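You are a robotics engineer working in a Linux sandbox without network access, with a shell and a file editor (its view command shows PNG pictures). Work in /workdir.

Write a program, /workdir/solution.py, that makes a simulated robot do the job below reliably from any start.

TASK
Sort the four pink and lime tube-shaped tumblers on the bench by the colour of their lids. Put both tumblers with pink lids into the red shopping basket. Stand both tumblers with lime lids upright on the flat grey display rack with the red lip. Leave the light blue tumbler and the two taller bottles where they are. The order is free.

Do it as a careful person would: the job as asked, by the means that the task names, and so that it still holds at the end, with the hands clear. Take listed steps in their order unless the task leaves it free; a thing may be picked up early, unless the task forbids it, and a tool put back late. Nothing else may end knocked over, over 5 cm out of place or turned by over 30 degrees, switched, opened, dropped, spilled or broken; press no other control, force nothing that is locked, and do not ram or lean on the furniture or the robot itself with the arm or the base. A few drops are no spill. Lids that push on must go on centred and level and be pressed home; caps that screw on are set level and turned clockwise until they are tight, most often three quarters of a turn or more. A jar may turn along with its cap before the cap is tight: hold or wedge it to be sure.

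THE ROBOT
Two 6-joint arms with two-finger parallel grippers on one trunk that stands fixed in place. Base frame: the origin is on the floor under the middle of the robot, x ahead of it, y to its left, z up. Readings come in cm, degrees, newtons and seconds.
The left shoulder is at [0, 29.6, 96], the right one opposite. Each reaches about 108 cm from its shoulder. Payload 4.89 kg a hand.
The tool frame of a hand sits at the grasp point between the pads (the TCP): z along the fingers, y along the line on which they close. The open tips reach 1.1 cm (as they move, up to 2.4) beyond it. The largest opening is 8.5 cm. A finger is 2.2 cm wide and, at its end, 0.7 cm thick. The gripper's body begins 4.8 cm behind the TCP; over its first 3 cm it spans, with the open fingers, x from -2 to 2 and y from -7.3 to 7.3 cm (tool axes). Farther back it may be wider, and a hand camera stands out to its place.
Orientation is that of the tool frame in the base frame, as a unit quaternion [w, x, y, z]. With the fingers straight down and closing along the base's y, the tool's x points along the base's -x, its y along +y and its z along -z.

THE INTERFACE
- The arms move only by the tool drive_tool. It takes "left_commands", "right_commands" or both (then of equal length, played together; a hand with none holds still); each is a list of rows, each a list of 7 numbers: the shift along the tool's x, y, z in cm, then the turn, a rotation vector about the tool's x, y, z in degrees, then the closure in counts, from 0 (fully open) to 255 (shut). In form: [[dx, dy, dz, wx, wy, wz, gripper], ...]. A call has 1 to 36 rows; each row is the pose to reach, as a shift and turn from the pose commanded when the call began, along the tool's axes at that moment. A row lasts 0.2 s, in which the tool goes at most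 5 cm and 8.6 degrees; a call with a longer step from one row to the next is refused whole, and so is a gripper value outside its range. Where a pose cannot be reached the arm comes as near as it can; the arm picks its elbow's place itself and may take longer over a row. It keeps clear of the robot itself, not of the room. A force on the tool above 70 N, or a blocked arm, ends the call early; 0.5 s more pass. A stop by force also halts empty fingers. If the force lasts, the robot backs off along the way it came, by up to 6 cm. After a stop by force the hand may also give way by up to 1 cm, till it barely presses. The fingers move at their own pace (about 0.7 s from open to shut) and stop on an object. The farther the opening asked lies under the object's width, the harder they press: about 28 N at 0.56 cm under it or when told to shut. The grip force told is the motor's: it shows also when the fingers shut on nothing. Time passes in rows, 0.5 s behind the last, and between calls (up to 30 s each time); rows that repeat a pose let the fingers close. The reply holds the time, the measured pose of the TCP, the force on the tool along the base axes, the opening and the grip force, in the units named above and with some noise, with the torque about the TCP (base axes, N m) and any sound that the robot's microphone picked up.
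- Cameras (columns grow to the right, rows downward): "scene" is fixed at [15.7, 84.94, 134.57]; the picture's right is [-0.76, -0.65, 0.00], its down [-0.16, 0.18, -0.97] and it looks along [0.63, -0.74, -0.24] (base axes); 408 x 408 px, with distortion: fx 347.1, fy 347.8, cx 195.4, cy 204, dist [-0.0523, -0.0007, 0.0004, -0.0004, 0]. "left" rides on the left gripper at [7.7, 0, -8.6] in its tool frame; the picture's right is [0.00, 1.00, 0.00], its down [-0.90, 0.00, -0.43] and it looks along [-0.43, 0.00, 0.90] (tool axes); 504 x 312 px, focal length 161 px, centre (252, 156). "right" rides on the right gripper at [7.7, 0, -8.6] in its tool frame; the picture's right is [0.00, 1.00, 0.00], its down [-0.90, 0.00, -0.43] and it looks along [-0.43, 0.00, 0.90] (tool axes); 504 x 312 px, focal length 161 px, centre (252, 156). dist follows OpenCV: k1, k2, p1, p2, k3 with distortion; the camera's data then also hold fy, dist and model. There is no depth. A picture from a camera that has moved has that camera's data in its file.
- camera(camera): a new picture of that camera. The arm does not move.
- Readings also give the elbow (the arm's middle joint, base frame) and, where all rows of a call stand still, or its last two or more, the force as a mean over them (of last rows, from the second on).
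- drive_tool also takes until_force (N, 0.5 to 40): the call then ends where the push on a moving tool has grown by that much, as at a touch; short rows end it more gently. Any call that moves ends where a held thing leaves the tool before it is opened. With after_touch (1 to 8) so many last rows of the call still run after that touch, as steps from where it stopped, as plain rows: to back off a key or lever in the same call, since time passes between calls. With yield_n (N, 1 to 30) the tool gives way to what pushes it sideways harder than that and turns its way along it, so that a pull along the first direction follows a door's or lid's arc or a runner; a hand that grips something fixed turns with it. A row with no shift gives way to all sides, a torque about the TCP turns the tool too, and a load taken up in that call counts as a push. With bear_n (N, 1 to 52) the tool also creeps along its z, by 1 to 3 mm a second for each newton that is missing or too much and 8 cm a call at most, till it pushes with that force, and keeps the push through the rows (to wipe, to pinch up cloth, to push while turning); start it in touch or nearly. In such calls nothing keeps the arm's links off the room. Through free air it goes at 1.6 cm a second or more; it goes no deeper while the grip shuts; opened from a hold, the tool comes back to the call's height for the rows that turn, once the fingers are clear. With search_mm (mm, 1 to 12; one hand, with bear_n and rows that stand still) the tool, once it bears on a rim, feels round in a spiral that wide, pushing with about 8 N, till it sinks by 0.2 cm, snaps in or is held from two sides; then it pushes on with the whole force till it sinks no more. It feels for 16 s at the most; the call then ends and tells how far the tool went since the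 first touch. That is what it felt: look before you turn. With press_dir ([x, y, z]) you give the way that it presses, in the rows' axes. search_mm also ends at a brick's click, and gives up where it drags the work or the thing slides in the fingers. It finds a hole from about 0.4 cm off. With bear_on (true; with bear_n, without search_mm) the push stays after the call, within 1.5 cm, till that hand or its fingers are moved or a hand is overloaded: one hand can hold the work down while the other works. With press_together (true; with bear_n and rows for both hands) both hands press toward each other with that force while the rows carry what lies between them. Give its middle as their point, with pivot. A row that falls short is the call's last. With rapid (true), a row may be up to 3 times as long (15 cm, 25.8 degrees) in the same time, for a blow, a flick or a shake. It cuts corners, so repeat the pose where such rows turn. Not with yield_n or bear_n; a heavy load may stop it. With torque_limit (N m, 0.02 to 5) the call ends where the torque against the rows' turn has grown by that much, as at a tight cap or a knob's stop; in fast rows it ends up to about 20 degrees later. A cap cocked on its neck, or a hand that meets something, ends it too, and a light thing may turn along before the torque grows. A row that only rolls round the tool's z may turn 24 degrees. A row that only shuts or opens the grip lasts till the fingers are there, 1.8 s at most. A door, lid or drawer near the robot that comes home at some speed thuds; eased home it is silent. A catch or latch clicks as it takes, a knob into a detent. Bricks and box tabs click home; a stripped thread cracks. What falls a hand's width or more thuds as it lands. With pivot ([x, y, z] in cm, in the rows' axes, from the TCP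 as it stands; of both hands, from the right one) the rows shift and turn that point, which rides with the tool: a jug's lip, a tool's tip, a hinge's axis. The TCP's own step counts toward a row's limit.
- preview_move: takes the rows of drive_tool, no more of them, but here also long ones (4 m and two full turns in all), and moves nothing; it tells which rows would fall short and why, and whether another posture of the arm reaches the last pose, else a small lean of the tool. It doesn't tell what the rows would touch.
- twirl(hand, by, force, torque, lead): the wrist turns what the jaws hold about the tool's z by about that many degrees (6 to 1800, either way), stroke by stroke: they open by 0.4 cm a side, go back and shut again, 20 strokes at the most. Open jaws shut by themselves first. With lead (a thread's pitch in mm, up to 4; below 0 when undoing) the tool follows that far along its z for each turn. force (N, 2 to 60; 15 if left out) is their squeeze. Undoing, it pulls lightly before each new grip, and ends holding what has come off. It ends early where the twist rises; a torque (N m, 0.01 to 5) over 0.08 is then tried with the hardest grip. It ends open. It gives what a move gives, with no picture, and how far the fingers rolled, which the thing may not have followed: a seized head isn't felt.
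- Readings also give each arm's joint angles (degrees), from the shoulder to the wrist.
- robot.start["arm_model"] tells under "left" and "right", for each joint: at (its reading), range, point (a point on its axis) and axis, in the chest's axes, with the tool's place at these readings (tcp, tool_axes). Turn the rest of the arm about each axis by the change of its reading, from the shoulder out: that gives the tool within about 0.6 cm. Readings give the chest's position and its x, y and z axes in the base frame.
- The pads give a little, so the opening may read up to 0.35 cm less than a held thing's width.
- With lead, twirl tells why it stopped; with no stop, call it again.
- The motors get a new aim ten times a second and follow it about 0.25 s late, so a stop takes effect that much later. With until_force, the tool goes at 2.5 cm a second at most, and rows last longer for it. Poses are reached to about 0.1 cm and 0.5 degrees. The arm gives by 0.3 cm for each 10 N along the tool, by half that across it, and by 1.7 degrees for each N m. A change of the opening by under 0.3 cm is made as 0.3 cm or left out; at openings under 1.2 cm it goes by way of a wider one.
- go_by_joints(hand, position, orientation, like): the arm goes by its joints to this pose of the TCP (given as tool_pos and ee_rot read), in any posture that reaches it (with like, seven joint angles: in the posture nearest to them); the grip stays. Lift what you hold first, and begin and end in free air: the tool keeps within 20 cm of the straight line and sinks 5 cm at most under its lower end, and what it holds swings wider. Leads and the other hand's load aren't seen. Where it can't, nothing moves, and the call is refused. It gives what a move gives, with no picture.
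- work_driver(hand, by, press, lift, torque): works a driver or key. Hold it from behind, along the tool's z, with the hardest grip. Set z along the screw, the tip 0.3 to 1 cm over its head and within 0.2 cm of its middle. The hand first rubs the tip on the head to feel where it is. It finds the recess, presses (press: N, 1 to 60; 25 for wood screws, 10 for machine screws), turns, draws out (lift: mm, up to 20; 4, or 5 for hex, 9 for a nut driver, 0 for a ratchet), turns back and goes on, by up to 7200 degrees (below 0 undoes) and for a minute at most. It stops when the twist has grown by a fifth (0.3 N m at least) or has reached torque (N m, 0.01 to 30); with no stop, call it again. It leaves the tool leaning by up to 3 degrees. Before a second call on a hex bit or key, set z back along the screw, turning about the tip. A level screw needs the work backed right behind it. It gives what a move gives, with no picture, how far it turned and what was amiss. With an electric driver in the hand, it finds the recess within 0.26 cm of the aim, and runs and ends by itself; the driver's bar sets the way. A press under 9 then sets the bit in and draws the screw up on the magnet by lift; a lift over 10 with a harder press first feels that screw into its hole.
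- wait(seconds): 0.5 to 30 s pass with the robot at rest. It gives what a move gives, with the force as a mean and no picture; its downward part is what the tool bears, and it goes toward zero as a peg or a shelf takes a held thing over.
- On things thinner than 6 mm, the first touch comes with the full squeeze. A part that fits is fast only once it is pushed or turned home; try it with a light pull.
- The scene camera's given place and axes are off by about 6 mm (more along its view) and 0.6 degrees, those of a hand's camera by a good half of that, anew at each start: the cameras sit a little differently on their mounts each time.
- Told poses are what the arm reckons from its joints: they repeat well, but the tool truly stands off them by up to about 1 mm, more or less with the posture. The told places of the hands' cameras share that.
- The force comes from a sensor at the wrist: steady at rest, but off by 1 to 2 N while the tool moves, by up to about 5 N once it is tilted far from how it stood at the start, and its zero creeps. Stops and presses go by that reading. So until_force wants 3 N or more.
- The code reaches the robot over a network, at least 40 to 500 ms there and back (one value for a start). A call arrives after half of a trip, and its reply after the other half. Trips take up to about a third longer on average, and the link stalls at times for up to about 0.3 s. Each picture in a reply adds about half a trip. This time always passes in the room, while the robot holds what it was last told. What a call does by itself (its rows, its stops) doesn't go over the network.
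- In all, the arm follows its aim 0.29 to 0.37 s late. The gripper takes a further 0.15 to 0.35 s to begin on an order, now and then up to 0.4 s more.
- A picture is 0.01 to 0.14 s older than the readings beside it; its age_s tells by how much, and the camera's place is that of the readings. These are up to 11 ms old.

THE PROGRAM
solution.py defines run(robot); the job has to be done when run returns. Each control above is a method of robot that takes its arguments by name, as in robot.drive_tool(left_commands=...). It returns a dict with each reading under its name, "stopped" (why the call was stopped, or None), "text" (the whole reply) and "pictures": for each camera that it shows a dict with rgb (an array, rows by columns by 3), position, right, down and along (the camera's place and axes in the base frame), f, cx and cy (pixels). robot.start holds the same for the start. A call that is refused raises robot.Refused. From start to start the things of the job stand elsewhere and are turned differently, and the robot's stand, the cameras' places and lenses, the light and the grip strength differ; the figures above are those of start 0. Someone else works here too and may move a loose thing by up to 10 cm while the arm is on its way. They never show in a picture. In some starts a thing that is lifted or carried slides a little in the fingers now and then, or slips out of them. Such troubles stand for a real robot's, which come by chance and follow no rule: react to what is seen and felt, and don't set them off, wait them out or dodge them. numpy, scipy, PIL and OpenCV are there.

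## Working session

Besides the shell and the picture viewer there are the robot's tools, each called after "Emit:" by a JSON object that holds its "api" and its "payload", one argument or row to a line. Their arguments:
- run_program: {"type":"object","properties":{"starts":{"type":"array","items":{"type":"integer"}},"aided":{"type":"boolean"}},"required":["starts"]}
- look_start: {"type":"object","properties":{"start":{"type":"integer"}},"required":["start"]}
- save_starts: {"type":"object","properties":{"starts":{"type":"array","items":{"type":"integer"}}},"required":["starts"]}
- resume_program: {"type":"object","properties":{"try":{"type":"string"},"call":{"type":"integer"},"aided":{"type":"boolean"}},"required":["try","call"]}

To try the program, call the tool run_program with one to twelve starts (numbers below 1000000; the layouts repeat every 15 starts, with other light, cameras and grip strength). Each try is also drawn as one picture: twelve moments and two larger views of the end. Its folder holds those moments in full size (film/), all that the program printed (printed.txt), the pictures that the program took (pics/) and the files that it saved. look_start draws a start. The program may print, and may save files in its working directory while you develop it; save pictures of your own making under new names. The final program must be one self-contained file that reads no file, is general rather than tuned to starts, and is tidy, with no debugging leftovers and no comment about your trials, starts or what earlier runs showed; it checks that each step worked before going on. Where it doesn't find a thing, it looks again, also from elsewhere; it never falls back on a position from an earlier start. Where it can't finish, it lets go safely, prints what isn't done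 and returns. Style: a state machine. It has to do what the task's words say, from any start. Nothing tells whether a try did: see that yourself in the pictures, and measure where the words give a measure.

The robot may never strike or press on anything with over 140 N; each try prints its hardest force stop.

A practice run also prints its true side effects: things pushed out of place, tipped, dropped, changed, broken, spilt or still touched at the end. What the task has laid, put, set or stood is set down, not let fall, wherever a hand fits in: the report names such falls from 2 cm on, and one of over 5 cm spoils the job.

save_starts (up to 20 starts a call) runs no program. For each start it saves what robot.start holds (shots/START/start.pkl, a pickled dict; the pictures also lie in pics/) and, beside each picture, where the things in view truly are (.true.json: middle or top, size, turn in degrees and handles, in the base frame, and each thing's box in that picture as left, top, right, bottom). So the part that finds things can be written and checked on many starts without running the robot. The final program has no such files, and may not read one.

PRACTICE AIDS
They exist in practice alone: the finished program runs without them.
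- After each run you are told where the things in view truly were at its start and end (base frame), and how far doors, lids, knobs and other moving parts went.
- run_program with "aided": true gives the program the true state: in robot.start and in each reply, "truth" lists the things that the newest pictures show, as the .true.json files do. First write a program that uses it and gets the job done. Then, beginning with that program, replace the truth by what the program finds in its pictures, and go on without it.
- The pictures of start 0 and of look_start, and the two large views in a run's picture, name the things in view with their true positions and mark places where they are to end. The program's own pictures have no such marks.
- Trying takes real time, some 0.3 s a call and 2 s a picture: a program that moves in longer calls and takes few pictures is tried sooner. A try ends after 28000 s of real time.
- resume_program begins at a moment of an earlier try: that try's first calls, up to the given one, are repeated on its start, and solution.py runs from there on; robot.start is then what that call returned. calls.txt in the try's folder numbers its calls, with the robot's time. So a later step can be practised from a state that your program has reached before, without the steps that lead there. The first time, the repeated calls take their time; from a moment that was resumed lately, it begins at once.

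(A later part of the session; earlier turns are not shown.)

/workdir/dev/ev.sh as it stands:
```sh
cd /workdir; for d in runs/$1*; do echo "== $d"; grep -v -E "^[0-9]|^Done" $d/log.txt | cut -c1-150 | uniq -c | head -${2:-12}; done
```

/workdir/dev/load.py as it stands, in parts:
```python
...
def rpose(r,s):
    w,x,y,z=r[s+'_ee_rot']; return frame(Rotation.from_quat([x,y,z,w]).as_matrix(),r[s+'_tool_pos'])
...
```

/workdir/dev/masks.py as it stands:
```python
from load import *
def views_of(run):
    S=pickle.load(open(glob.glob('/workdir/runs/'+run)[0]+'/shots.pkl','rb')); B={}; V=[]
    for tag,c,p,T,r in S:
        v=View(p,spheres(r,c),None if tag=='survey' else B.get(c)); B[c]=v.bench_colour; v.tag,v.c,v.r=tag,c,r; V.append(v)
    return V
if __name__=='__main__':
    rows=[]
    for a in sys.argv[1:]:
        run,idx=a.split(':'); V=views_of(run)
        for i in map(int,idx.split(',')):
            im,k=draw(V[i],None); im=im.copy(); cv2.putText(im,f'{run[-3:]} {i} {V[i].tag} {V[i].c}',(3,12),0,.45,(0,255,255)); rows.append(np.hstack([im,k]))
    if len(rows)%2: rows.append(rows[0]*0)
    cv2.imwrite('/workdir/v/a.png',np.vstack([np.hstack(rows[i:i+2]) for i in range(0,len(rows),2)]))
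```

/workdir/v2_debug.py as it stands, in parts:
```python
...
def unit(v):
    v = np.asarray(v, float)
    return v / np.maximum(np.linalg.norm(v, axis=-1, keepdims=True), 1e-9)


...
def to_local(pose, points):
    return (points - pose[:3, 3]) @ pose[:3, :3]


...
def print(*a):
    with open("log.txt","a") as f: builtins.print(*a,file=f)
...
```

Emit:
{"api": "run_program", "payload": {
  "starts": [0,1,2,3,5,7,9,11],
  "aided": true
}}

```text
start 0: the program ran to its end; ended at 841 s after 369 calls; force stops 0; side effects: none; picture: runs/011_start0/film.png
truly, at the start (base frame, cm): travel tumbler middle [78.1, -3.7, 89.7], turned 134.0 degrees; shopping basket middle [92.0, -31.0, 91.5], turned 90.0 degrees; travel tumbler middle [98.4, -2.5, 89.7], turned -98.0 degrees; lime travel tumbler middle [71.1, 13.8, 89.7], turned -5.0 degrees; counter display stand middle [102.0, 23.0, 83.6], turned -90.0 degrees; lime travel tumbler middle [65.9, 0.5, 89.7], turned -80.0 degrees; tumbler lid middle [65.9, 0.5, 98.5], turned -80.0 degrees
truly, at the end (base frame, cm): travel tumbler middle [91.7, -36.9, 90.1], turned -99.0 degrees; shopping basket middle [92.0, -31.4, 91.5], turned 90.0 degrees; travel tumbler middle [91.8, -23.5, 90.1], turned -37.0 degrees; lime travel tumbler middle [105.6, 25.1, 91.9], turned 5.0 degrees; counter display stand middle [102.1, 23.3, 83.6], turned -90.0 degrees; lime travel tumbler middle [97.3, 12.4, 91.9], turned -69.0 degrees; shopping basket right handle middle [91.8, -15.2, 103.4], turned to 90.0 degrees (shut 90.0, open -12.0); tumbler lid middle [91.8, -23.5, 98.9], turned -37.0 degrees; tumbler lid middle [91.7, -36.9, 98.9], turned -99.0 degrees
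truly, parts that move: shopping basket right handle turns from 90 (shut) to -12 (open) degrees: 90 at the start, 90 to 90 on the way, 90 at the end; print key slides from 0 (shut) to 2 (open) mm: -0 at the start, -0 to -0 on the way, -0 at the end; shopping basket left handle turns from 90 (shut) to -12 (open) degrees: 90 at the start, 90 to 90 on the way, 90 at the end

start 1: the program ran to its end; ended at 219 s after 126 calls; force stops 0; side effects: none; picture: runs/011_start1/film.png
truly, at the start (base frame, cm): travel tumbler middle [70.1, -3.8, 89.7], turned 161.0 degrees; shopping basket middle [92.0, -26.0, 91.5], turned 90.0 degrees; travel tumbler middle [91.5, 2.9, 89.7], turned 162.0 degrees; lime travel tumbler middle [77.5, 21.8, 89.7], turned -11.0 degrees; counter display stand middle [101.8, 33.7, 83.6], turned 100.0 degrees; lime travel tumbler middle [79.4, 5.2, 89.7], turned -86.0 degrees
truly, at the end (base frame, cm): travel tumbler middle [92.1, -17.8, 90.1], turned 148.0 degrees; shopping basket middle [92.0, -26.0, 91.5], turned 90.0 degrees; travel tumbler middle [92.1, -31.1, 90.1], turned 158.0 degrees; lime travel tumbler middle [105.1, 23.3, 91.9], turned -5.0 degrees; counter display stand middle [101.8, 33.7, 83.6], turned 100.0 degrees; lime travel tumbler middle [104.4, 40.6, 91.9], turned -53.0 degrees; shopping basket left handle middle [91.9, -42.2, 103.4], turned to 90.0 degrees (shut 90.0, open -12.0); shopping basket right handle middle [91.9, -9.8, 103.4], turned to 90.0 degrees (shut 90.0, open -12.0); tumbler lid middle [92.1, -31.1, 98.9], turned 158.0 degrees; tumbler lid middle [92.1, -17.8, 98.9], turned 148.0 degrees
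truly, parts that move: shopping basket left handle turns from 90 (shut) to -12 (open) degrees: 90 at the start, 90 to 90 on the way, 90 at the end; shopping basket right handle turns from 90 (shut) to -12 (open) degrees: 90 at the start, 90 to 90 on the way, 90 at the end; print key slides from 0 (shut) to 2 (open) mm: -0 at the start, -0 to -0 on the way, -0 at the end; label roll lid turns from 0 (shut) to 105 (open) degrees: -0 at the start, -0 to -0 on the way, -0 at the end; power key slides from 0 (shut) to 2 (open) mm: -0 at the start, -0 to -0 on the way, -0 at the end

start 2: the program ran to its end; ended at 224 s after 108 calls; force stops 0; side effects: none; picture: runs/011_start2/film.png
truly, at the start (base frame, cm): travel tumbler middle [65.8, -8.1, 89.7], turned 72.0 degrees; shopping basket middle [92.0, -36.0, 91.5], turned 90.0 degrees; travel tumbler middle [86.1, -5.1, 89.7], turned -89.0 degrees; lime travel tumbler middle [67.0, 19.7, 89.7], turned 48.0 degrees; counter display stand middle [99.8, 20.9, 83.6], turned -89.0 degrees; lime travel tumbler middle [79.5, 7.9, 89.7], turned 84.0 degrees
truly, at the end (base frame, cm): travel tumbler middle [92.6, -28.7, 90.1], turned 80.0 degrees; shopping basket middle [92.0, -36.0, 91.5], turned 90.0 degrees; travel tumbler middle [92.4, -41.6, 90.1], turned -49.0 degrees; lime travel tumbler middle [96.9, 23.1, 91.9], turned 53.0 degrees; counter display stand middle [99.8, 20.9, 83.6], turned -89.0 degrees; lime travel tumbler middle [97.4, 10.2, 91.9], turned 83.0 degrees; shopping basket right handle middle [91.9, -19.8, 103.4], turned to 90.0 degrees (shut 90.0, open -12.0); tumbler lid middle [92.6, -28.7, 98.9], turned 80.0 degrees
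truly, parts that move: shopping basket right handle turns from 90 (shut) to -12 (open) degrees: 90 at the start, 90 to 90 on the way, 90 at the end; print key slides from 0 (shut) to 2 (open) mm: -0 at the start, -0 to -0 on the way, -0 at the end; shopping basket left handle turns from 90 (shut) to -12 (open) degrees: 90 at the start, 90 to 90 on the way, 90 at the end

start 3: the program ran to its end; ended at 346 s after 165 calls; force stops 0; side effects: none; picture: runs/011_start3/film.png
truly, at the start (base frame, cm): travel tumbler middle [71.5, -22.2, 89.7], turned 24.0 degrees; shopping basket middle [92.0, -31.0, 91.5], turned 90.0 degrees; travel tumbler middle [90.0, -7.0, 89.7], turned 0.0 degrees; lime travel tumbler middle [78.0, 18.1, 89.7], turned -77.0 degrees; counter display stand middle [99.8, 28.5, 83.6], turned -81.0 degrees; lime travel tumbler middle [64.5, -4.2, 89.7], turned -161.0 degrees; tumbler lid middle [71.5, -22.2, 98.5], turned 24.0 degrees; tumbler lid middle [64.5, -4.2, 98.5], turned -161.0 degrees; tumbler lid middle [78.0, 18.1, 98.5], turned -77.0 degrees
truly, at the end (base frame, cm): travel tumbler middle [91.4, -23.7, 90.1], turned 15.0 degrees; shopping basket middle [92.0, -31.0, 91.5], turned 90.0 degrees; travel tumbler middle [94.2, -38.4, 90.1], turned 37.0 degrees; lime travel tumbler middle [101.9, 40.1, 91.9], turned -60.0 degrees; counter display stand middle [99.8, 28.5, 83.6], turned -81.0 degrees; lime travel tumbler middle [97.6, 27.3, 91.9], turned 150.0 degrees; shopping basket right handle middle [91.9, -14.8, 103.4], turned to 90.0 degrees (shut 90.0, open -12.0); tumbler lid middle [91.4, -23.7, 98.9], turned 15.0 degrees
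truly, parts that move: shopping basket right handle turns from 90 (shut) to -12 (open) degrees: 90 at the start, 90 to 90 on the way, 90 at the end; print key slides from 0 (shut) to 2 (open) mm: -0 at the start, -0 to -0 on the way, -0 at the end; power key slides from 0 (shut) to 2 (open) mm: -0 at the start, -0 to -0 on the way, -0 at the end; label roll lid turns from 0 (shut) to 105 (open) degrees: -0 at the start, -0 to -0 on the way, -0 at the end; shopping basket left handle turns from 90 (shut) to -12 (open) degrees: 90 at the start, 90 to 90 on the way, 90 at the end

start 5: the program ran to its end; ended at 151 s after 86 calls; force stops 0; side effects: tumbler was dropped, not set down; travel tumbler was let fall 27 cm into its place; picture: runs/011_start5/film.png
truly, at the start (base frame, cm): travel tumbler middle [72.1, -1.6, 89.7], turned -27.0 degrees; shopping basket middle [85.4, -43.0, 91.5], turned -89.0 degrees; travel tumbler middle [90.3, -10.2, 89.7], turned -95.0 degrees; lime travel tumbler middle [65.0, 22.9, 89.7], turned 35.0 degrees; counter display stand middle [102.0, 23.0, 83.6], turned -90.0 degrees; lime travel tumbler middle [70.3, 7.8, 89.7], turned -128.0 degrees; tumbler lid middle [65.0, 22.9, 98.5], turned 35.0 degrees; tumbler lid middle [70.3, 7.8, 98.5], turned -128.0 degrees
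truly, at the end (base frame, cm): travel tumbler middle [86.7, -32.9, 89.9], turned 32.0 degrees; shopping basket middle [85.5, -42.8, 91.5], turned -90.0 degrees; travel tumbler middle [91.6, -28.8, 90.1], turned -93.0 degrees; lime travel tumbler middle [97.7, 11.6, 91.9], turned 25.0 degrees; counter display stand middle [102.0, 23.0, 83.6], turned -90.0 degrees; lime travel tumbler middle [105.4, 24.9, 91.9], turned -113.0 degrees; shopping basket left handle middle [85.5, -26.6, 103.4], turned to 90.0 degrees (shut 90.0, open -12.0); tumbler lid middle [89.3, -29.2, 97.5], turned 32.0 degrees
truly, parts that move: shopping basket left handle turns from 90 (shut) to -12 (open) degrees: 90 at the start, 90 to 90 on the way, 90 at the end; print key slides from 0 (shut) to 2 (open) mm: -0 at the start, -0 to -0 on the way, -0 at the end; shopping basket right handle turns from 90 (shut) to -12 (open) degrees: 90 at the start, 90 to 90 on the way, 90 at the end

start 7: the program ran to its end; ended at 320 s after 140 calls; force stops 0; side effects: none; picture: runs/011_start7/film.png
truly, at the start (base frame, cm): travel tumbler middle [83.2, -2.5, 89.7], turned -25.0 degrees; shopping basket middle [90.5, -27.1, 91.5], turned -180.0 degrees; travel tumbler middle [94.3, -4.8, 89.7], turned 8.0 degrees; lime travel tumbler middle [69.3, 22.3, 89.7], turned -112.0 degrees; counter display stand middle [107.0, 23.0, 83.6], turned -90.0 degrees; lime travel tumbler middle [86.8, 9.5, 89.7], turned 117.0 degrees
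truly, at the end (base frame, cm): travel tumbler middle [98.0, -27.3, 90.1], turned 50.0 degrees; shopping basket middle [90.5, -27.1, 91.5], turned -180.0 degrees; travel tumbler middle [84.8, -27.5, 90.1], turned 145.0 degrees; lime travel tumbler middle [108.1, 29.3, 91.9], turned -107.0 degrees; counter display stand middle [107.0, 23.0, 83.6], turned -90.0 degrees; lime travel tumbler middle [103.3, 11.8, 91.9], turned 115.0 degrees; shopping basket right handle middle [74.3, -27.2, 103.4], turned to 90.0 degrees (shut 90.0, open -12.0); tumbler lid middle [84.8, -27.5, 98.9], turned 145.0 degrees
truly, parts that move: shopping basket right handle turns from 90 (shut) to -12 (open) degrees: 90 at the start, 90 to 90 on the way, 90 at the end; print key slides from 0 (shut) to 2 (open) mm: -0 at the start, -0 to -0 on the way, -0 at the end; label roll lid turns from 0 (shut) to 105 (open) degrees: -0 at the start, -0 to -0 on the way, -0 at the end; shopping basket left handle turns from 90 (shut) to -12 (open) degrees: 90 at the start, 90 to 90 on the way, 90 at the end

start 9: the program ran to its end; ended at 197 s after 95 calls; force stops 0; side effects: none; picture: runs/011_start9/film.png
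truly, at the start (base frame, cm): travel tumbler middle [71.2, -7.3, 89.7], turned 142.0 degrees; shopping basket middle [97.0, -31.0, 91.5], turned 90.0 degrees; travel tumbler middle [90.9, -2.2, 89.7], turned -16.0 degrees; lime travel tumbler middle [80.9, 30.8, 89.7], turned 30.0 degrees; counter display stand middle [107.0, 23.0, 83.6], turned -90.0 degrees; lime travel tumbler middle [74.4, 17.4, 89.7], turned -7.0 degrees; tumbler lid middle [71.2, -7.3, 98.5], turned 142.0 degrees
truly, at the end (base frame, cm): shopping basket middle [97.0, -31.0, 91.5], turned 90.0 degrees; travel tumbler middle [97.2, -23.3, 90.1], turned 53.0 degrees; lime travel tumbler middle [102.7, 11.6, 91.9], turned 14.0 degrees; counter display stand middle [107.0, 23.0, 83.6], turned -90.0 degrees; lime travel tumbler middle [107.8, 29.2, 91.9], turned -3.0 degrees
truly, parts that move: shopping basket right handle turns from 90 (shut) to -12 (open) degrees: 90 at the start, 90 to 90 on the way, 90 at the end; label roll lid turns from 0 (shut) to 105 (open) degrees: -0 at the start, -0 to -0 on the way, -0 at the end; print key slides from 0 (shut) to 2 (open) mm: -0 at the start, -0 to -0 on the way, -0 at the end; shopping basket left handle turns from 90 (shut) to -12 (open) degrees: 90 at the start, 90 to 90 on the way, 90 at the end

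start 11: the program ran to its end; ended at 226 s after 126 calls; force stops 0; side effects: none; picture: runs/011_start11/film.png
truly, at the start (base frame, cm): travel tumbler middle [79.2, 0.9, 89.7], turned 81.0 degrees; shopping basket middle [92.0, -31.0, 91.5], turned 90.0 degrees; travel tumbler middle [99.9, -4.2, 89.7], turned -159.0 degrees; lime travel tumbler middle [80.7, 28.6, 89.7], turned 99.0 degrees; counter display stand middle [102.0, 23.0, 83.6], turned -90.0 degrees; lime travel tumbler middle [71.8, 11.7, 89.7], turned -93.0 degrees
truly, at the end (base frame, cm): travel tumbler middle [91.9, -22.9, 90.1], turned 76.0 degrees; shopping basket middle [92.0, -31.0, 91.5], turned 90.0 degrees; travel tumbler middle [94.6, -38.3, 90.1], turned -170.0 degrees; lime travel tumbler middle [106.1, 25.3, 91.9], turned 90.0 degrees; counter display stand middle [102.0, 23.0, 83.6], turned -90.0 degrees; lime travel tumbler middle [98.5, 12.5, 91.9], turned -93.0 degrees; shopping basket right handle middle [91.9, -14.8, 103.4], turned to 90.0 degrees (shut 90.0, open -12.0); tumbler lid middle [91.9, -22.9, 98.9], turned 76.0 degrees
truly, parts that move: shopping basket right handle turns from 90 (shut) to -12 (open) degrees: 90 at the start, 90 to 90 on the way, 90 at the end; print key slides from 0 (shut) to 2 (open) mm: -0 at the start, -0 to -0 on the way, -0 at the end; shopping basket left handle turns from 90 (shut) to -12 (open) degrees: 90 at the start, 90 to 90 on the way, 90 at the end
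```

```bash
sh /workdir/dev/ev.sh 011
```

```text
== runs/011_start0
      1 The tumbler slid in the fingers.
      1    INJECTED DROP 3 16 29
      1    SOUND heard thud, thud
      1 The tumbler slipped out of the fingers.
      3 The tumbler slid in the fingers.
      2    STOP stopped in row 4 (left hand): the force on the tool changed by as much as was asked; the commanded pose now li
      1    STOP stopped in row 19 (left hand): the force on the tool changed by as much as was asked; the commanded pose now l
      1 The tumbler is not between the fingers; looking again.
      1    STOP stopped in row 19 (left hand): the force on the tool changed by as much as was asked; the commanded pose now l
      1 The open hand met something; looking again.
      1    STOP stopped in row 19 (left hand): the force on the tool changed by as much as was asked; the commanded pose now l
      1 The tumbler is not between the fingers; looking again.
== runs/011_start1
      1    INJECTED DROP 2 4 12
      1    SOUND heard thud
      1 The tumbler slipped out of the fingers.
== runs/011_start11
      1    INJECTED DROP 1 3 13
      1    SOUND heard thud
      1 The tumbler slipped out of the fingers.
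== runs/011_start2
      1    INJECTED DROP 2 1 12
      1 The tumbler slipped out of the fingers.
== runs/011_start3
      1    INJECTED DROP 0 9 22
      1 The tumbler slipped out of the fingers.
      1 The tumbler slid in the fingers.
      1 The hold has become too short; taking a new one.
      1    STOP stopped in row 7 (left hand): the force on the tool changed by as much as was asked; the commanded pose now li
      1 The tumbler slid in the fingers.
      2 The tumbler is not between the fingers; looking again.
== runs/011_start5
      1    INJECTED DROP 5 7 16
      1    SOUND heard thud
      1 The tumbler slipped out of the fingers.
== runs/011_start7
      1    INJECTED DROP 5 5 13
      1    SOUND heard thud, thud
      1 The tumbler slipped out of the fingers.
      1 The tumbler is not between the fingers; looking again.
== runs/011_start9
      1    INJECTED DROP 2 5 13
      1    SOUND heard thud, thud, thud, thud
      1 The tumbler slipped out of the fingers.
      1 Not done: 1 of 2 tumblers with pink lids seen in the basket.
```

```bash
cd /workdir; grep -A42 INJECTED runs/011_start0/log.txt | cut -c1-200 | grep -v -E "let_go"; for s in 9 5; do echo == $s; grep -A12 INJECTED runs/011_start$s/log.txt | cut -c1-200 | grep -v let_go; done
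```

```text
   INJECTED DROP 3 16 29
   SOUND heard thud, thud
The tumbler slipped out of the fingers.
129.3 #28 carry>LET_GO (0.2s) [ 90.8 -23.9 120.1] w0.0 F[-2.8, -0.5, -1.4] seat[-2.7 -0.3  4.9]
136.8 #30 survey>PLAN (0.6s) l[104.7  24.6  92.2] p[77.7 17.9 82.8]ax[-0.3  0.9  0. ] l[96.6 12.2 92.2] p[97.5 -2.5 90. ] B[ 91.6 -31.4] R[101.4  22.6]
136.8 #32 plan>APPROACH (4.4s) pink left [97.5 -2.5 90. ] z[ 0.6 -0.4 -0.7] -> bench True [80.5 -2.6 94.4] z[ 0.5 -0.4 -0.7] c6.6
146.4 #32 approach>GRIP (0.1s) [ 96.8  -2.3 104.5] w8.51 F[-1.6, -0.7, 0.3] at[98.  -2.6 90. ]
155.3 #34 grip>LIFT (0.0s) [97.5 -2.2 94.4] w5.51 F[-1.3, -1.2, 0.1]
158.1 #35 lift>CARRY (0.1s) [97.5 -2.3 97.1] w5.51 F[-1.4, -1.0, -2.6] seat[-2.6  0.3  3.7]
161.7 #38 carry>SET_DOWN (0.1s) [80.5 -2.6 97.5] w5.45 F[-0.8, -0.4, -2.0] seat[-2.6  0.3  3.7]
168.0 #40 set_down>LET_GO (0.0s) [80.5 -2.5 94.4] w5.45 F[-1.4, -0.5, 0.6]
176.1 #40 survey>PLAN (0.6s) l[104.7  24.6  92.2] p[77.7 17.9 82.8]ax[-0.3  0.9  0. ] l[96.5 12.2 92.2] p[80.7 -3.  90. ] B[ 91.6 -31.4] R[101.4  22.9]
176.1 #42 plan>APPROACH (5.4s) pink right [80.7 -3.  90. ] z[ 0.6 -0.2 -0.8] -> basket True [ 90.7 -24.3  96. ] z[ 0.5  0.4 -0.8] c4.6
193.7 #42 approach>GRIP (0.2s) [ 80.   -2.7 105.7] w8.51 F[-1.7, -0.9, 0.2] at[81.2 -2.7 90. ]
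202.7 #44 grip>LIFT (0.0s) [80.4 -2.5 95.6] w5.61 F[-2.4, -0.6, 0.1]
205.4 #45 lift>CARRY (0.2s) [80.4 -2.4 98.3] w5.61 F[-2.3, -0.8, -3.1] seat[-2.6 -0.3  4.9]
223.4 #48 carry>SET_DOWN (0.3s) [ 90.7 -24.3 120.2] w5.54 F[-2.8, -0.9, -2.9] seat[-2.6 -0.3  4.9]
231.2 #52 set_down>LET_GO (0.0s) [ 90.8 -24.3  96.1] w5.45 F[-2.4, -1.6, -0.2]
239.2 #52 survey>PLAN (0.6s) l[104.7  24.6  92.2] p[77.7 17.9 82.8]ax[-0.3  0.9  0. ] l[96.6 12.2 92.2] p[ 91.3 -23.3  90.4] B[ 91.6 -31.5] R[101.4  22.8]
239.2 #54 plan>APPROACH (2.7s) pink left [77.7 17.9 82.8] z[ 0.1 -0.3 -0.9] -> bench True [80.7  9.1 92. ] z[ 0.9 -0.3 -0.3] c8.0
247.0 #54 approach>GRIP (0.1s) [77.1 19.8 93.2] w8.51 F[-0.7, -0.1, -0.5] at[78.1 17.8 82.8]
255.9 #56 grip>LIFT (0.0s) [77.4 19.7 83.2] w5.45 F[-0.5, -0.5, 2.3]
258.6 #57 lift>CARRY (0.2s) [77.4 19.7 85.9] w5.45 F[-1.1, 0.5, -2.9] seat[1.2 0.2 2.7]
The tumbler slid in the fingers.
266.7 #60 carry>CARRY (0.2s) [ 80.8   9.1 100. ] w5.35 F[-1.4, -1.8, -1.9] seat[1.9 0.3 1.3]
The tumbler slid in the fingers.
269.8 #62 carry>CARRY (0.2s) [82.8  8.3 95.2] w5.35 F[-1.5, -0.9, -1.4] seat[2.5 0.3 1. ]
272.3 #64 carry>SET_DOWN (0.1s) [83.4  8.1 95.5] w5.35 F[-1.6, -1.2, -2.1] seat[2.5 0.3 1. ]
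279.0 #66 set_down>LET_GO (0.0s) [83.4  8.  92.3] w5.35 F[-0.5, -1.4, 0.7]
290.1 #66 survey>PLAN (0.6s) l[104.6  24.5  92.2] p[93.6  1.5 85. ]ax[-0.6  0.8  0. ] l[96.5 12.1 92.2] p[ 91.4 -23.3  90.4] B[ 91.6 -31.4] R[101.4  22.5]
290.1 #68 plan>APPROACH (1.0s) pink left [93.6  1.5 85. ] z[ 0.6  0.  -0.8] -> bench True [80.7  9.1 92. ] z[ 0.9 -0.3 -0.3] c14.6
296.7 #68 approach>LET_GO (0.1s) [92.3  3.  95.2] w8.48 F[-0.7, -0.9, 0.5] at[93.6  1.5 85. ]
303.6 #70 survey>PLAN (0.7s) l[104.6  24.6  92.2] p[ 91.3 -23.3  90.4] l[96.6 12.1 92.2] p[93.6  1.6 85. ]ax[ 0.6 -0.8 -0. ] B[ 91.6 -31.4] R[101.3  22.3]
303.6 #72 plan>APPROACH (1.3s) pink left [93.6  1.6 85. ] z[ 0.6  0.  -0.8] -> bench False [77.   9.  83.1] z[-0.3  0.  -0.9] c21.7
310.5 #72 approach>GRIP (0.1s) [92.2  3.1 95.3] w8.48 F[-0.6, -0.4, 0.2] at[93.8  1.6 85. ]
319.3 #74 grip>LIFT (0.0s) [92.4  3.1 85.5] w5.35 F[0.2, 0.5, 4.5]
322.9 #75 lift>CARRY (0.2s) [94.   2.1 88. ] w5.35 F[-0.8, -0.6, -2.7] seat[2.9 0.5 6.6]
The tumbler slid in the fingers.
== 9
   INJECTED DROP 2 5 13
   SOUND heard thud, thud, thud, thud
The tumbler slipped out of the fingers.
110.9 #28 carry>LET_GO (0.0s) [ 70.2  -8.1 123.6] w0.0 F[-1.1, 0.1, 0.1] seat[-2.9  0.1  5.1]
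118.0 #28 survey>SEARCH (0.6s) l[106.8  29.1  92.2] p[90.5 -2.2 90. ] l[101.9  11.6  92.2] B[ 96.9 -31.3] R[106.3  22.5]
137.1 #30 search>PLAN (4.6s) l[106.9  29.1  92.2] p[90.6 -2.2 90. ] l[102.2  11.7  92.2] B[ 96.9 -31.3] R[106.4  22.8]
137.1 #36 plan>APPROACH (2.4s) pink right [90.6 -2.2 90. ] z[ 0.5 -0.3 -0.8] -> basket True [ 96.3 -24.2  96. ] z[ 0.5  0.4 -0.8] c4.6
150.1 #36 approach>GRIP (0.1s) [ 89.9  -1.7 105.7] w8.53 F[-2.3, 1.0, 2.6] at[90.4 -2.  90. ]
159.2 #38 grip>LIFT (0.0s) [89.8 -1.6 95.6] w5.56 F[-2.0, 1.4, 2.5]
162.0 #39 lift>CARRY (0.2s) [89.8 -1.6 98.4] w5.56 F[-1.9, 1.7, -0.2] seat[-2.9  0.2  5. ]
180.0 #42 carry>SET_DOWN (0.3s) [ 96.3 -24.1 120.1] w5.56 F[-0.7, 0.1, -1.9] seat[-2.9  0.2  5. ]
187.9 #46 set_down>LET_GO (0.0s) [ 96.3 -24.2  96. ] w5.56 F[-0.8, 0.0, -1.1]
== 5
   INJECTED DROP 5 7 16
   SOUND heard thud
The tumbler slipped out of the fingers.
143.6 #40 carry>LET_GO (0.2s) [ 84.7 -49.1 124.2] w0.0 F[-0.3, 1.0, 0.9] seat[-2.4  0.3  5.9]
150.8 #42 survey>PLAN (0.7s) l[105.3  24.9  92.2] p[ 88.9 -29.8  90.4] l[97.6 11.6 92.2] p[ 90.7 -33.9  83.2]ax[0.9 0.4 0. ] B[ 85.5 -43.2] R[101.8  22.6]
150.8 #44 plan>REPORT (0.0s) 
Done: 2 of 2 tumblers with pink lids seen in the basket.
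Done: 2 of 2 tumblers with lime lids seen upright on the rack.
150.8 #44 report>DONE (0.0s) 
```

View /workdir/runs/011_start9/film.png

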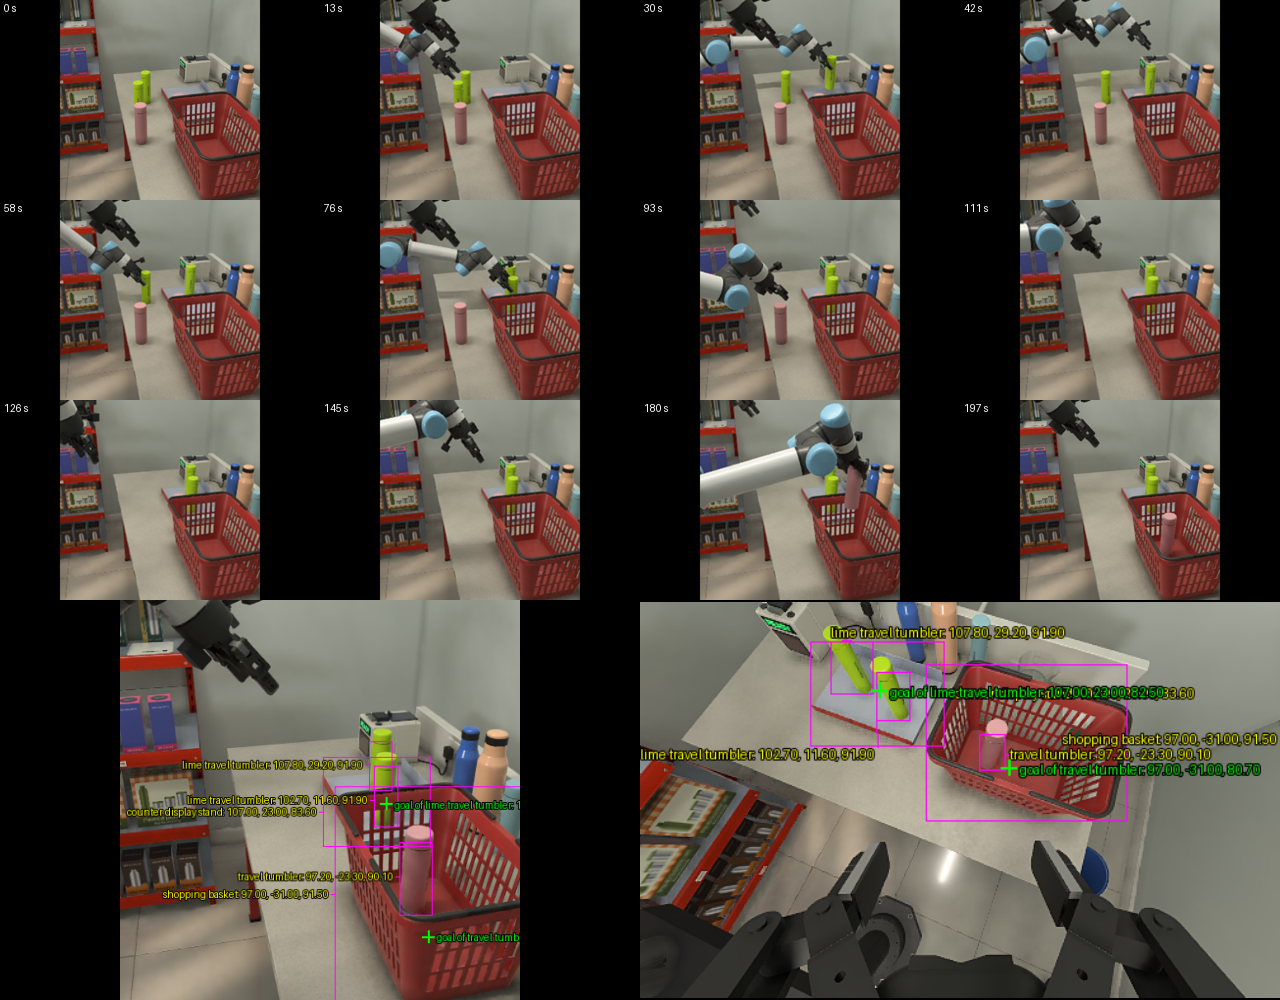

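```bash
cd /workdir; cat > dev/t13.py <<'E'
from masks import *
np.set_printoptions(precision=1)
run=sys.argv[1]; S=pickle.load(open(glob.glob('/workdir/runs/'+run)[0]+'/shots.pkl','rb'))
for i in map(int,sys.argv[2].split(',')):
    tag,c,p,T,r=S[i]; tool=rpose(r,c)
    tt=min([t for t in T if 'travel' in t['name']],key=lambda t:np.linalg.norm(t['centre']-tool[:3,3]))
    L=[t for t in T if t['name']=='tumbler lid' and np.linalg.norm(np.subtract(t['centre'],tt['centre']))<9.5]
    print(i,tag,c,np.array(tt['centre']),'seat',to_local(tool,np.array(tt['centre'])),{k:v for k,v in tt.items() if k in('tilt','axes','z_axis','up')}, unit(np.subtract(L[0]['centre'],tt['centre']))@tool[:3,:3]*100 if L else '')
print(tt.keys())
E
python3 dev/t13.py '011*start0' 55,56,57,58,60,62,64; python3 dev/masks.py '011*start0:56,58,60,61,64,65'; for s in 3 7; do echo == $s; grep -A45 INJECTED runs/011_start$s/log.txt | cut -c1-170 | grep -v -E "let_go|STOP" | sed 's/ B\[.*//; s/ F\[[^]]*\]//'; done
```

```text
55 approach left [78.5 17.7 82.8] seat [-1.3 -0.5 10.6] {'tilt': 90} [-94.   -0.5 -34.2]
56 grip left [78.5 17.7 82.8] seat [ 2.  -0.4  1.1] {'tilt': 90} [-94.   -0.5 -34.2]
57 lift left [78.2 17.5 82.8] seat [2.1 0.  1.1] {'tilt': 90} [-94.    0.6 -34.2]
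58 lift left [78.2 17.5 85.5] seat [ 2.1 -0.   1.2] {'tilt': 90} [-94.    0.5 -34.1]
60 carry left [81.3  8.9 97.6] seat [2.  0.  1.4] {'tilt': 0} [-93.5   0.2 -35.4]
62 carry left [82.6  8.4 92.9] seat [2.  0.1 1.3] {'tilt': 17} [-93.8  -0.5 -34.7]
64 carry left [83.1  8.2 93.1] seat [2.1 0.  1.3] {'tilt': 19} [-94.2  -0.4 -33.4]
dict_keys(['name', 'centre', 'size', 'yaw', 'tilt', 'foot_top_z'])
== 3
   INJECTED DROP 0 9 22
The tumbler slipped out of the fingers.
29.8 #8 carry>LET_GO (0.0s) [103.8  23.5 102.4] w0.0 seat[-2.5 -0.1  3.7]
38.1 #8 survey>PLAN (0.7s) l[77.8 18.2 90. ] p[ 71.1 -22.1  90. ] l[89.4 13.1 85. ]ax[0.9 0.5 0. ] p[89.6 -6.9 90. ]
38.1 #10 plan>APPROACH (2.3s) lime left [77.8 18.2 90. ] z[ 0.6 -0.3 -0.7] -> rack True [100.9  40.2  96.6] z[ 0.7 -0.1 -0.7] c1.0
44.6 #10 approach>GRIP (0.1s) [ 77.2  18.2 104.4] w8.51 at[77.8 18.3 90. ]
53.2 #12 grip>LIFT (0.0s) [77.2 18.6 94.4] w5.61
The tumbler slid in the fingers.
The hold has become too short; taking a new one.
55.9 #13 lift>PUT_BACK (0.3s) [77.2 18.6 97.2] w5.61 seat[-4.5 -0.1  5.7]
60.5 #16 put_back>LET_GO (0.0s) [77.2 18.6 97.2] w5.61
67.6 #16 survey>PLAN (0.6s) l[77.9 18.5 90. ] p[ 71.1 -22.1  90. ] l[89.4 13.1 85. ]ax[0.9 0.5 0. ] p[89.5 -6.9 90. ]
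67.6 #18 plan>APPROACH (2.2s) lime left [77.9 18.5 90. ] z[ 0.6 -0.3 -0.7] -> rack True [100.8  40.3  96.6] z[ 0.7 -0.1 -0.7] c1.0
73.8 #18 approach>GRIP (0.1s) [ 77.3  18.8 104.4] w8.51 at[77.9 18.5 90. ]
82.4 #20 grip>LIFT (0.0s) [77.2 18.8 94.5] w5.57
85.0 #21 lift>CARRY (0.2s) [77.3 18.8 97.2] w5.57 seat[-2.6 -0.1  3.8]
89.9 #24 carry>SET_DOWN (0.1s) [100.7  40.4 102.3] w5.57 seat[-2.6 -0.1  3.8]
96.2 #26 set_down>LET_GO (0.0s) [100.8  40.2  96.7] w5.57
104.5 #26 survey>PLAN (0.6s) l[101.4  40.4  92.2] p[ 71.1 -22.1  90. ] l[89.7 13.1 85. ]ax[0.8 0.5 0. ] p[89.6 -7.  90. ]
104.5 #28 plan>APPROACH (5.4s) pink right [ 71.1 -22.1  90. ] z[ 0.6  0.2 -0.8] -> basket True [ 90.9 -23.5  96. ] z[ 0.5  0.4 -0.8] c3.0
113.8 #28 approach>GRIP (0.1s) [ 70.3 -22.4 105.5] w8.51 at[ 71.7 -22.1  90. ]
122.3 #30 grip>LIFT (0.0s) [ 70.9 -22.3  95.6] w5.43
125.8 #31 lift>CARRY (0.2s) [ 70.  -20.6  98.4] w5.43 seat[-3.  -0.1  5.2]
The tumbler slid in the fingers.
129.9 #34 carry>CARRY (0.2s) [ 69.8 -20.6 123.6] w5.57 seat[-6.4  0.   9.5]
134.0 #36 carry>SET_DOWN (0.1s) [ 90.7 -23.1 129. ] w5.57 seat[-6.4  0.   9.5]
141.6 #38 set_down>LET_GO (0.0s) [ 90.8 -23.3 101.8] w5.57
149.1 #38 survey>PLAN (0.7s) l[101.5  40.4  92.2] p[ 91.5 -23.4  90.4] l[89.6 13.  85. ]ax[0.8 0.5 0. ] p[89.5 -7.  90. ]
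149.1 #40 plan>APPROACH (3.4s) pink left [89.5 -7.  90. ] z[-0.  -0.7 -0.7] -> bench True [74.5  0.4 94.4] z[ 0.5 -0.4 -0.7] c7.2
157.4 #40 approach>GRIP (0.1s) [ 89.4  -2.8 104.3] w8.51 at[90.  -6.8 90. ]
166.1 #42 grip>LIFT (0.0s) [90.  -6.  94.5] w5.61
170.2 #43 lift>CARRY (0.2s) [91.6 -2.4 97.3] w5.61 seat[-2.5 -0.1  3.8]
174.2 #46 carry>SET_DOWN (0.1s) [74.4  0.5 97.5] w5.61 seat[-2.5 -0.1  3.8]
180.1 #48 set_down>LET_GO (0.0s) [74.5  0.4 94.7] w5.61
188.0 #48 survey>PLAN (0.6s) l[101.5  40.5  92.2] p[74.9 -0.3 90. ] l[89.5 13.1 85. ]ax[0.8 0.5 0. ] p[ 91.4 -23.3  90.4]
188.0 #50 plan>APPROACH (3.3s) pink right [74.9 -0.3 90. ] z[ 0.5  0.4 -0.8] -> basket True [ 93.6 -38.4  96. ] z[ 0.6  0.1 -0.8] c3.5
195.9 #50 approach>GRIP (0.1s) [ 74.   -0.8 105.5] w8.51 at[75.4 -0.1 90. ]
204.5 #52 grip>LIFT (0.0s) [74.8 -0.6 95.7] w5.61
207.2 #53 lift>CARRY (0.2s) [74.8 -0.5 98.4] w5.61 seat[-3.1 -0.1  5.3]
216.3 #56 carry>SET_DOWN (0.3s) [ 93.6 -38.4 123.6] w5.57 seat[-3.1 -0.1  5.3]
== 7
   INJECTED DROP 5 5 13
   SOUND heard thud, thud
The tumbler slipped out of the fingers.
184.8 #40 carry>LET_GO (0.0s) [ 87.7  -7.1 120.2] w0.0 seat[-3.1  0.3  5.3]
201.1 #40 survey>PLAN (0.6s) l[108.1  29.7  92.2] p[84.6  3.1 82.8]ax[-0.5  0.9  0. ] l[103.2  11.9  92.2] p[ 97.9 -27.5  90.4]
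201.1 #42 plan>APPROACH (2.5s) pink left [84.6  3.1 82.8] z[ 0.2 -0.3 -0.9] -> bench True [80.7  9.1 92. ] z[ 0.9 -0.3 -0.3] c8.0
209.0 #42 approach>GRIP (0.1s) [83.6  4.8 93.1] w8.51 at[85.4  3.2 82.8]
The tumbler is not between the fingers; looking again.
215.3 #44 grip>LET_GO (0.0s) [84.3  5.  83.2] w8.51
223.0 #45 survey>PLAN (0.6s) l[108.1  29.7  92.2] p[84.7  3.1 82.8]ax[-0.5  0.9  0. ] l[103.3  12.   92.2] p[ 97.8 -27.5  90.4]
223.0 #47 plan>APPROACH (2.5s) pink left [84.7  3.1 82.8] z[ 0.2 -0.3 -0.9] -> bench True [80.8  9.2 92. ] z[ 0.7 -0.6 -0.3] c8.7
234.8 #47 approach>GRIP (0.1s) [83.6  4.9 93. ] w8.51 at[84.7  3.6 82.8]
243.9 #49 grip>LIFT (0.0s) [83.8  5.3 83.2] w5.6
247.0 #50 lift>CARRY (0.2s) [83.8  5.3 86. ] w5.57 seat[-2.  -0.2  0.1]
258.0 #53 carry>SET_DOWN (0.2s) [ 80.8   9.2 100. ] w5.57 seat[-2.  -0.2  0.1]
264.8 #55 set_down>LET_GO (0.0s) [80.8  9.2 92.4] w5.57
273.0 #55 survey>PLAN (0.6s) l[108.1  29.7  92.2] p[80.8  8.8 90. ] l[103.2  11.9  92.2] p[ 97.8 -27.5  90.4]
273.0 #57 plan>APPROACH (2.5s) pink right [80.8  8.8 90. ] z[ 0.1  0.6 -0.8] -> basket True [ 84.2 -27.9  96. ] z[ 0.5  0.3 -0.8] c3.4
280.9 #57 approach>GRIP (0.1s) [ 80.7   7.9 105.4] w8.51 at[81.2  8.8 90. ]
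290.0 #59 grip>LIFT (0.0s) [81.   8.  95.7] w5.52
292.9 #60 lift>CARRY (0.2s) [81.1  8.1 98.4] w5.52 seat[-3.2  0.3  5.5]
302.4 #63 carry>SET_DOWN (0.3s) [ 84.3 -28.  123.6] w5.52 seat[-3.2  0.3  5.5]
310.8 #67 set_down>LET_GO (0.0s) [ 84.2 -28.   96.1] w5.52
318.9 #67 survey>PLAN (0.6s) l[108.2  29.7  92.2] p[ 97.6 -27.5  90.4] l[103.3  12.   92.2] p[ 84.6 -27.7  90.4]
318.9 #69 plan>REPORT (0.0s) 
Done: 2 of 2 tumblers with pink lids seen in the basket.
Done: 2 of 2 tumblers with lime lids seen upright on the rack.
318.9 #69 report>DONE (0.0s) 
```

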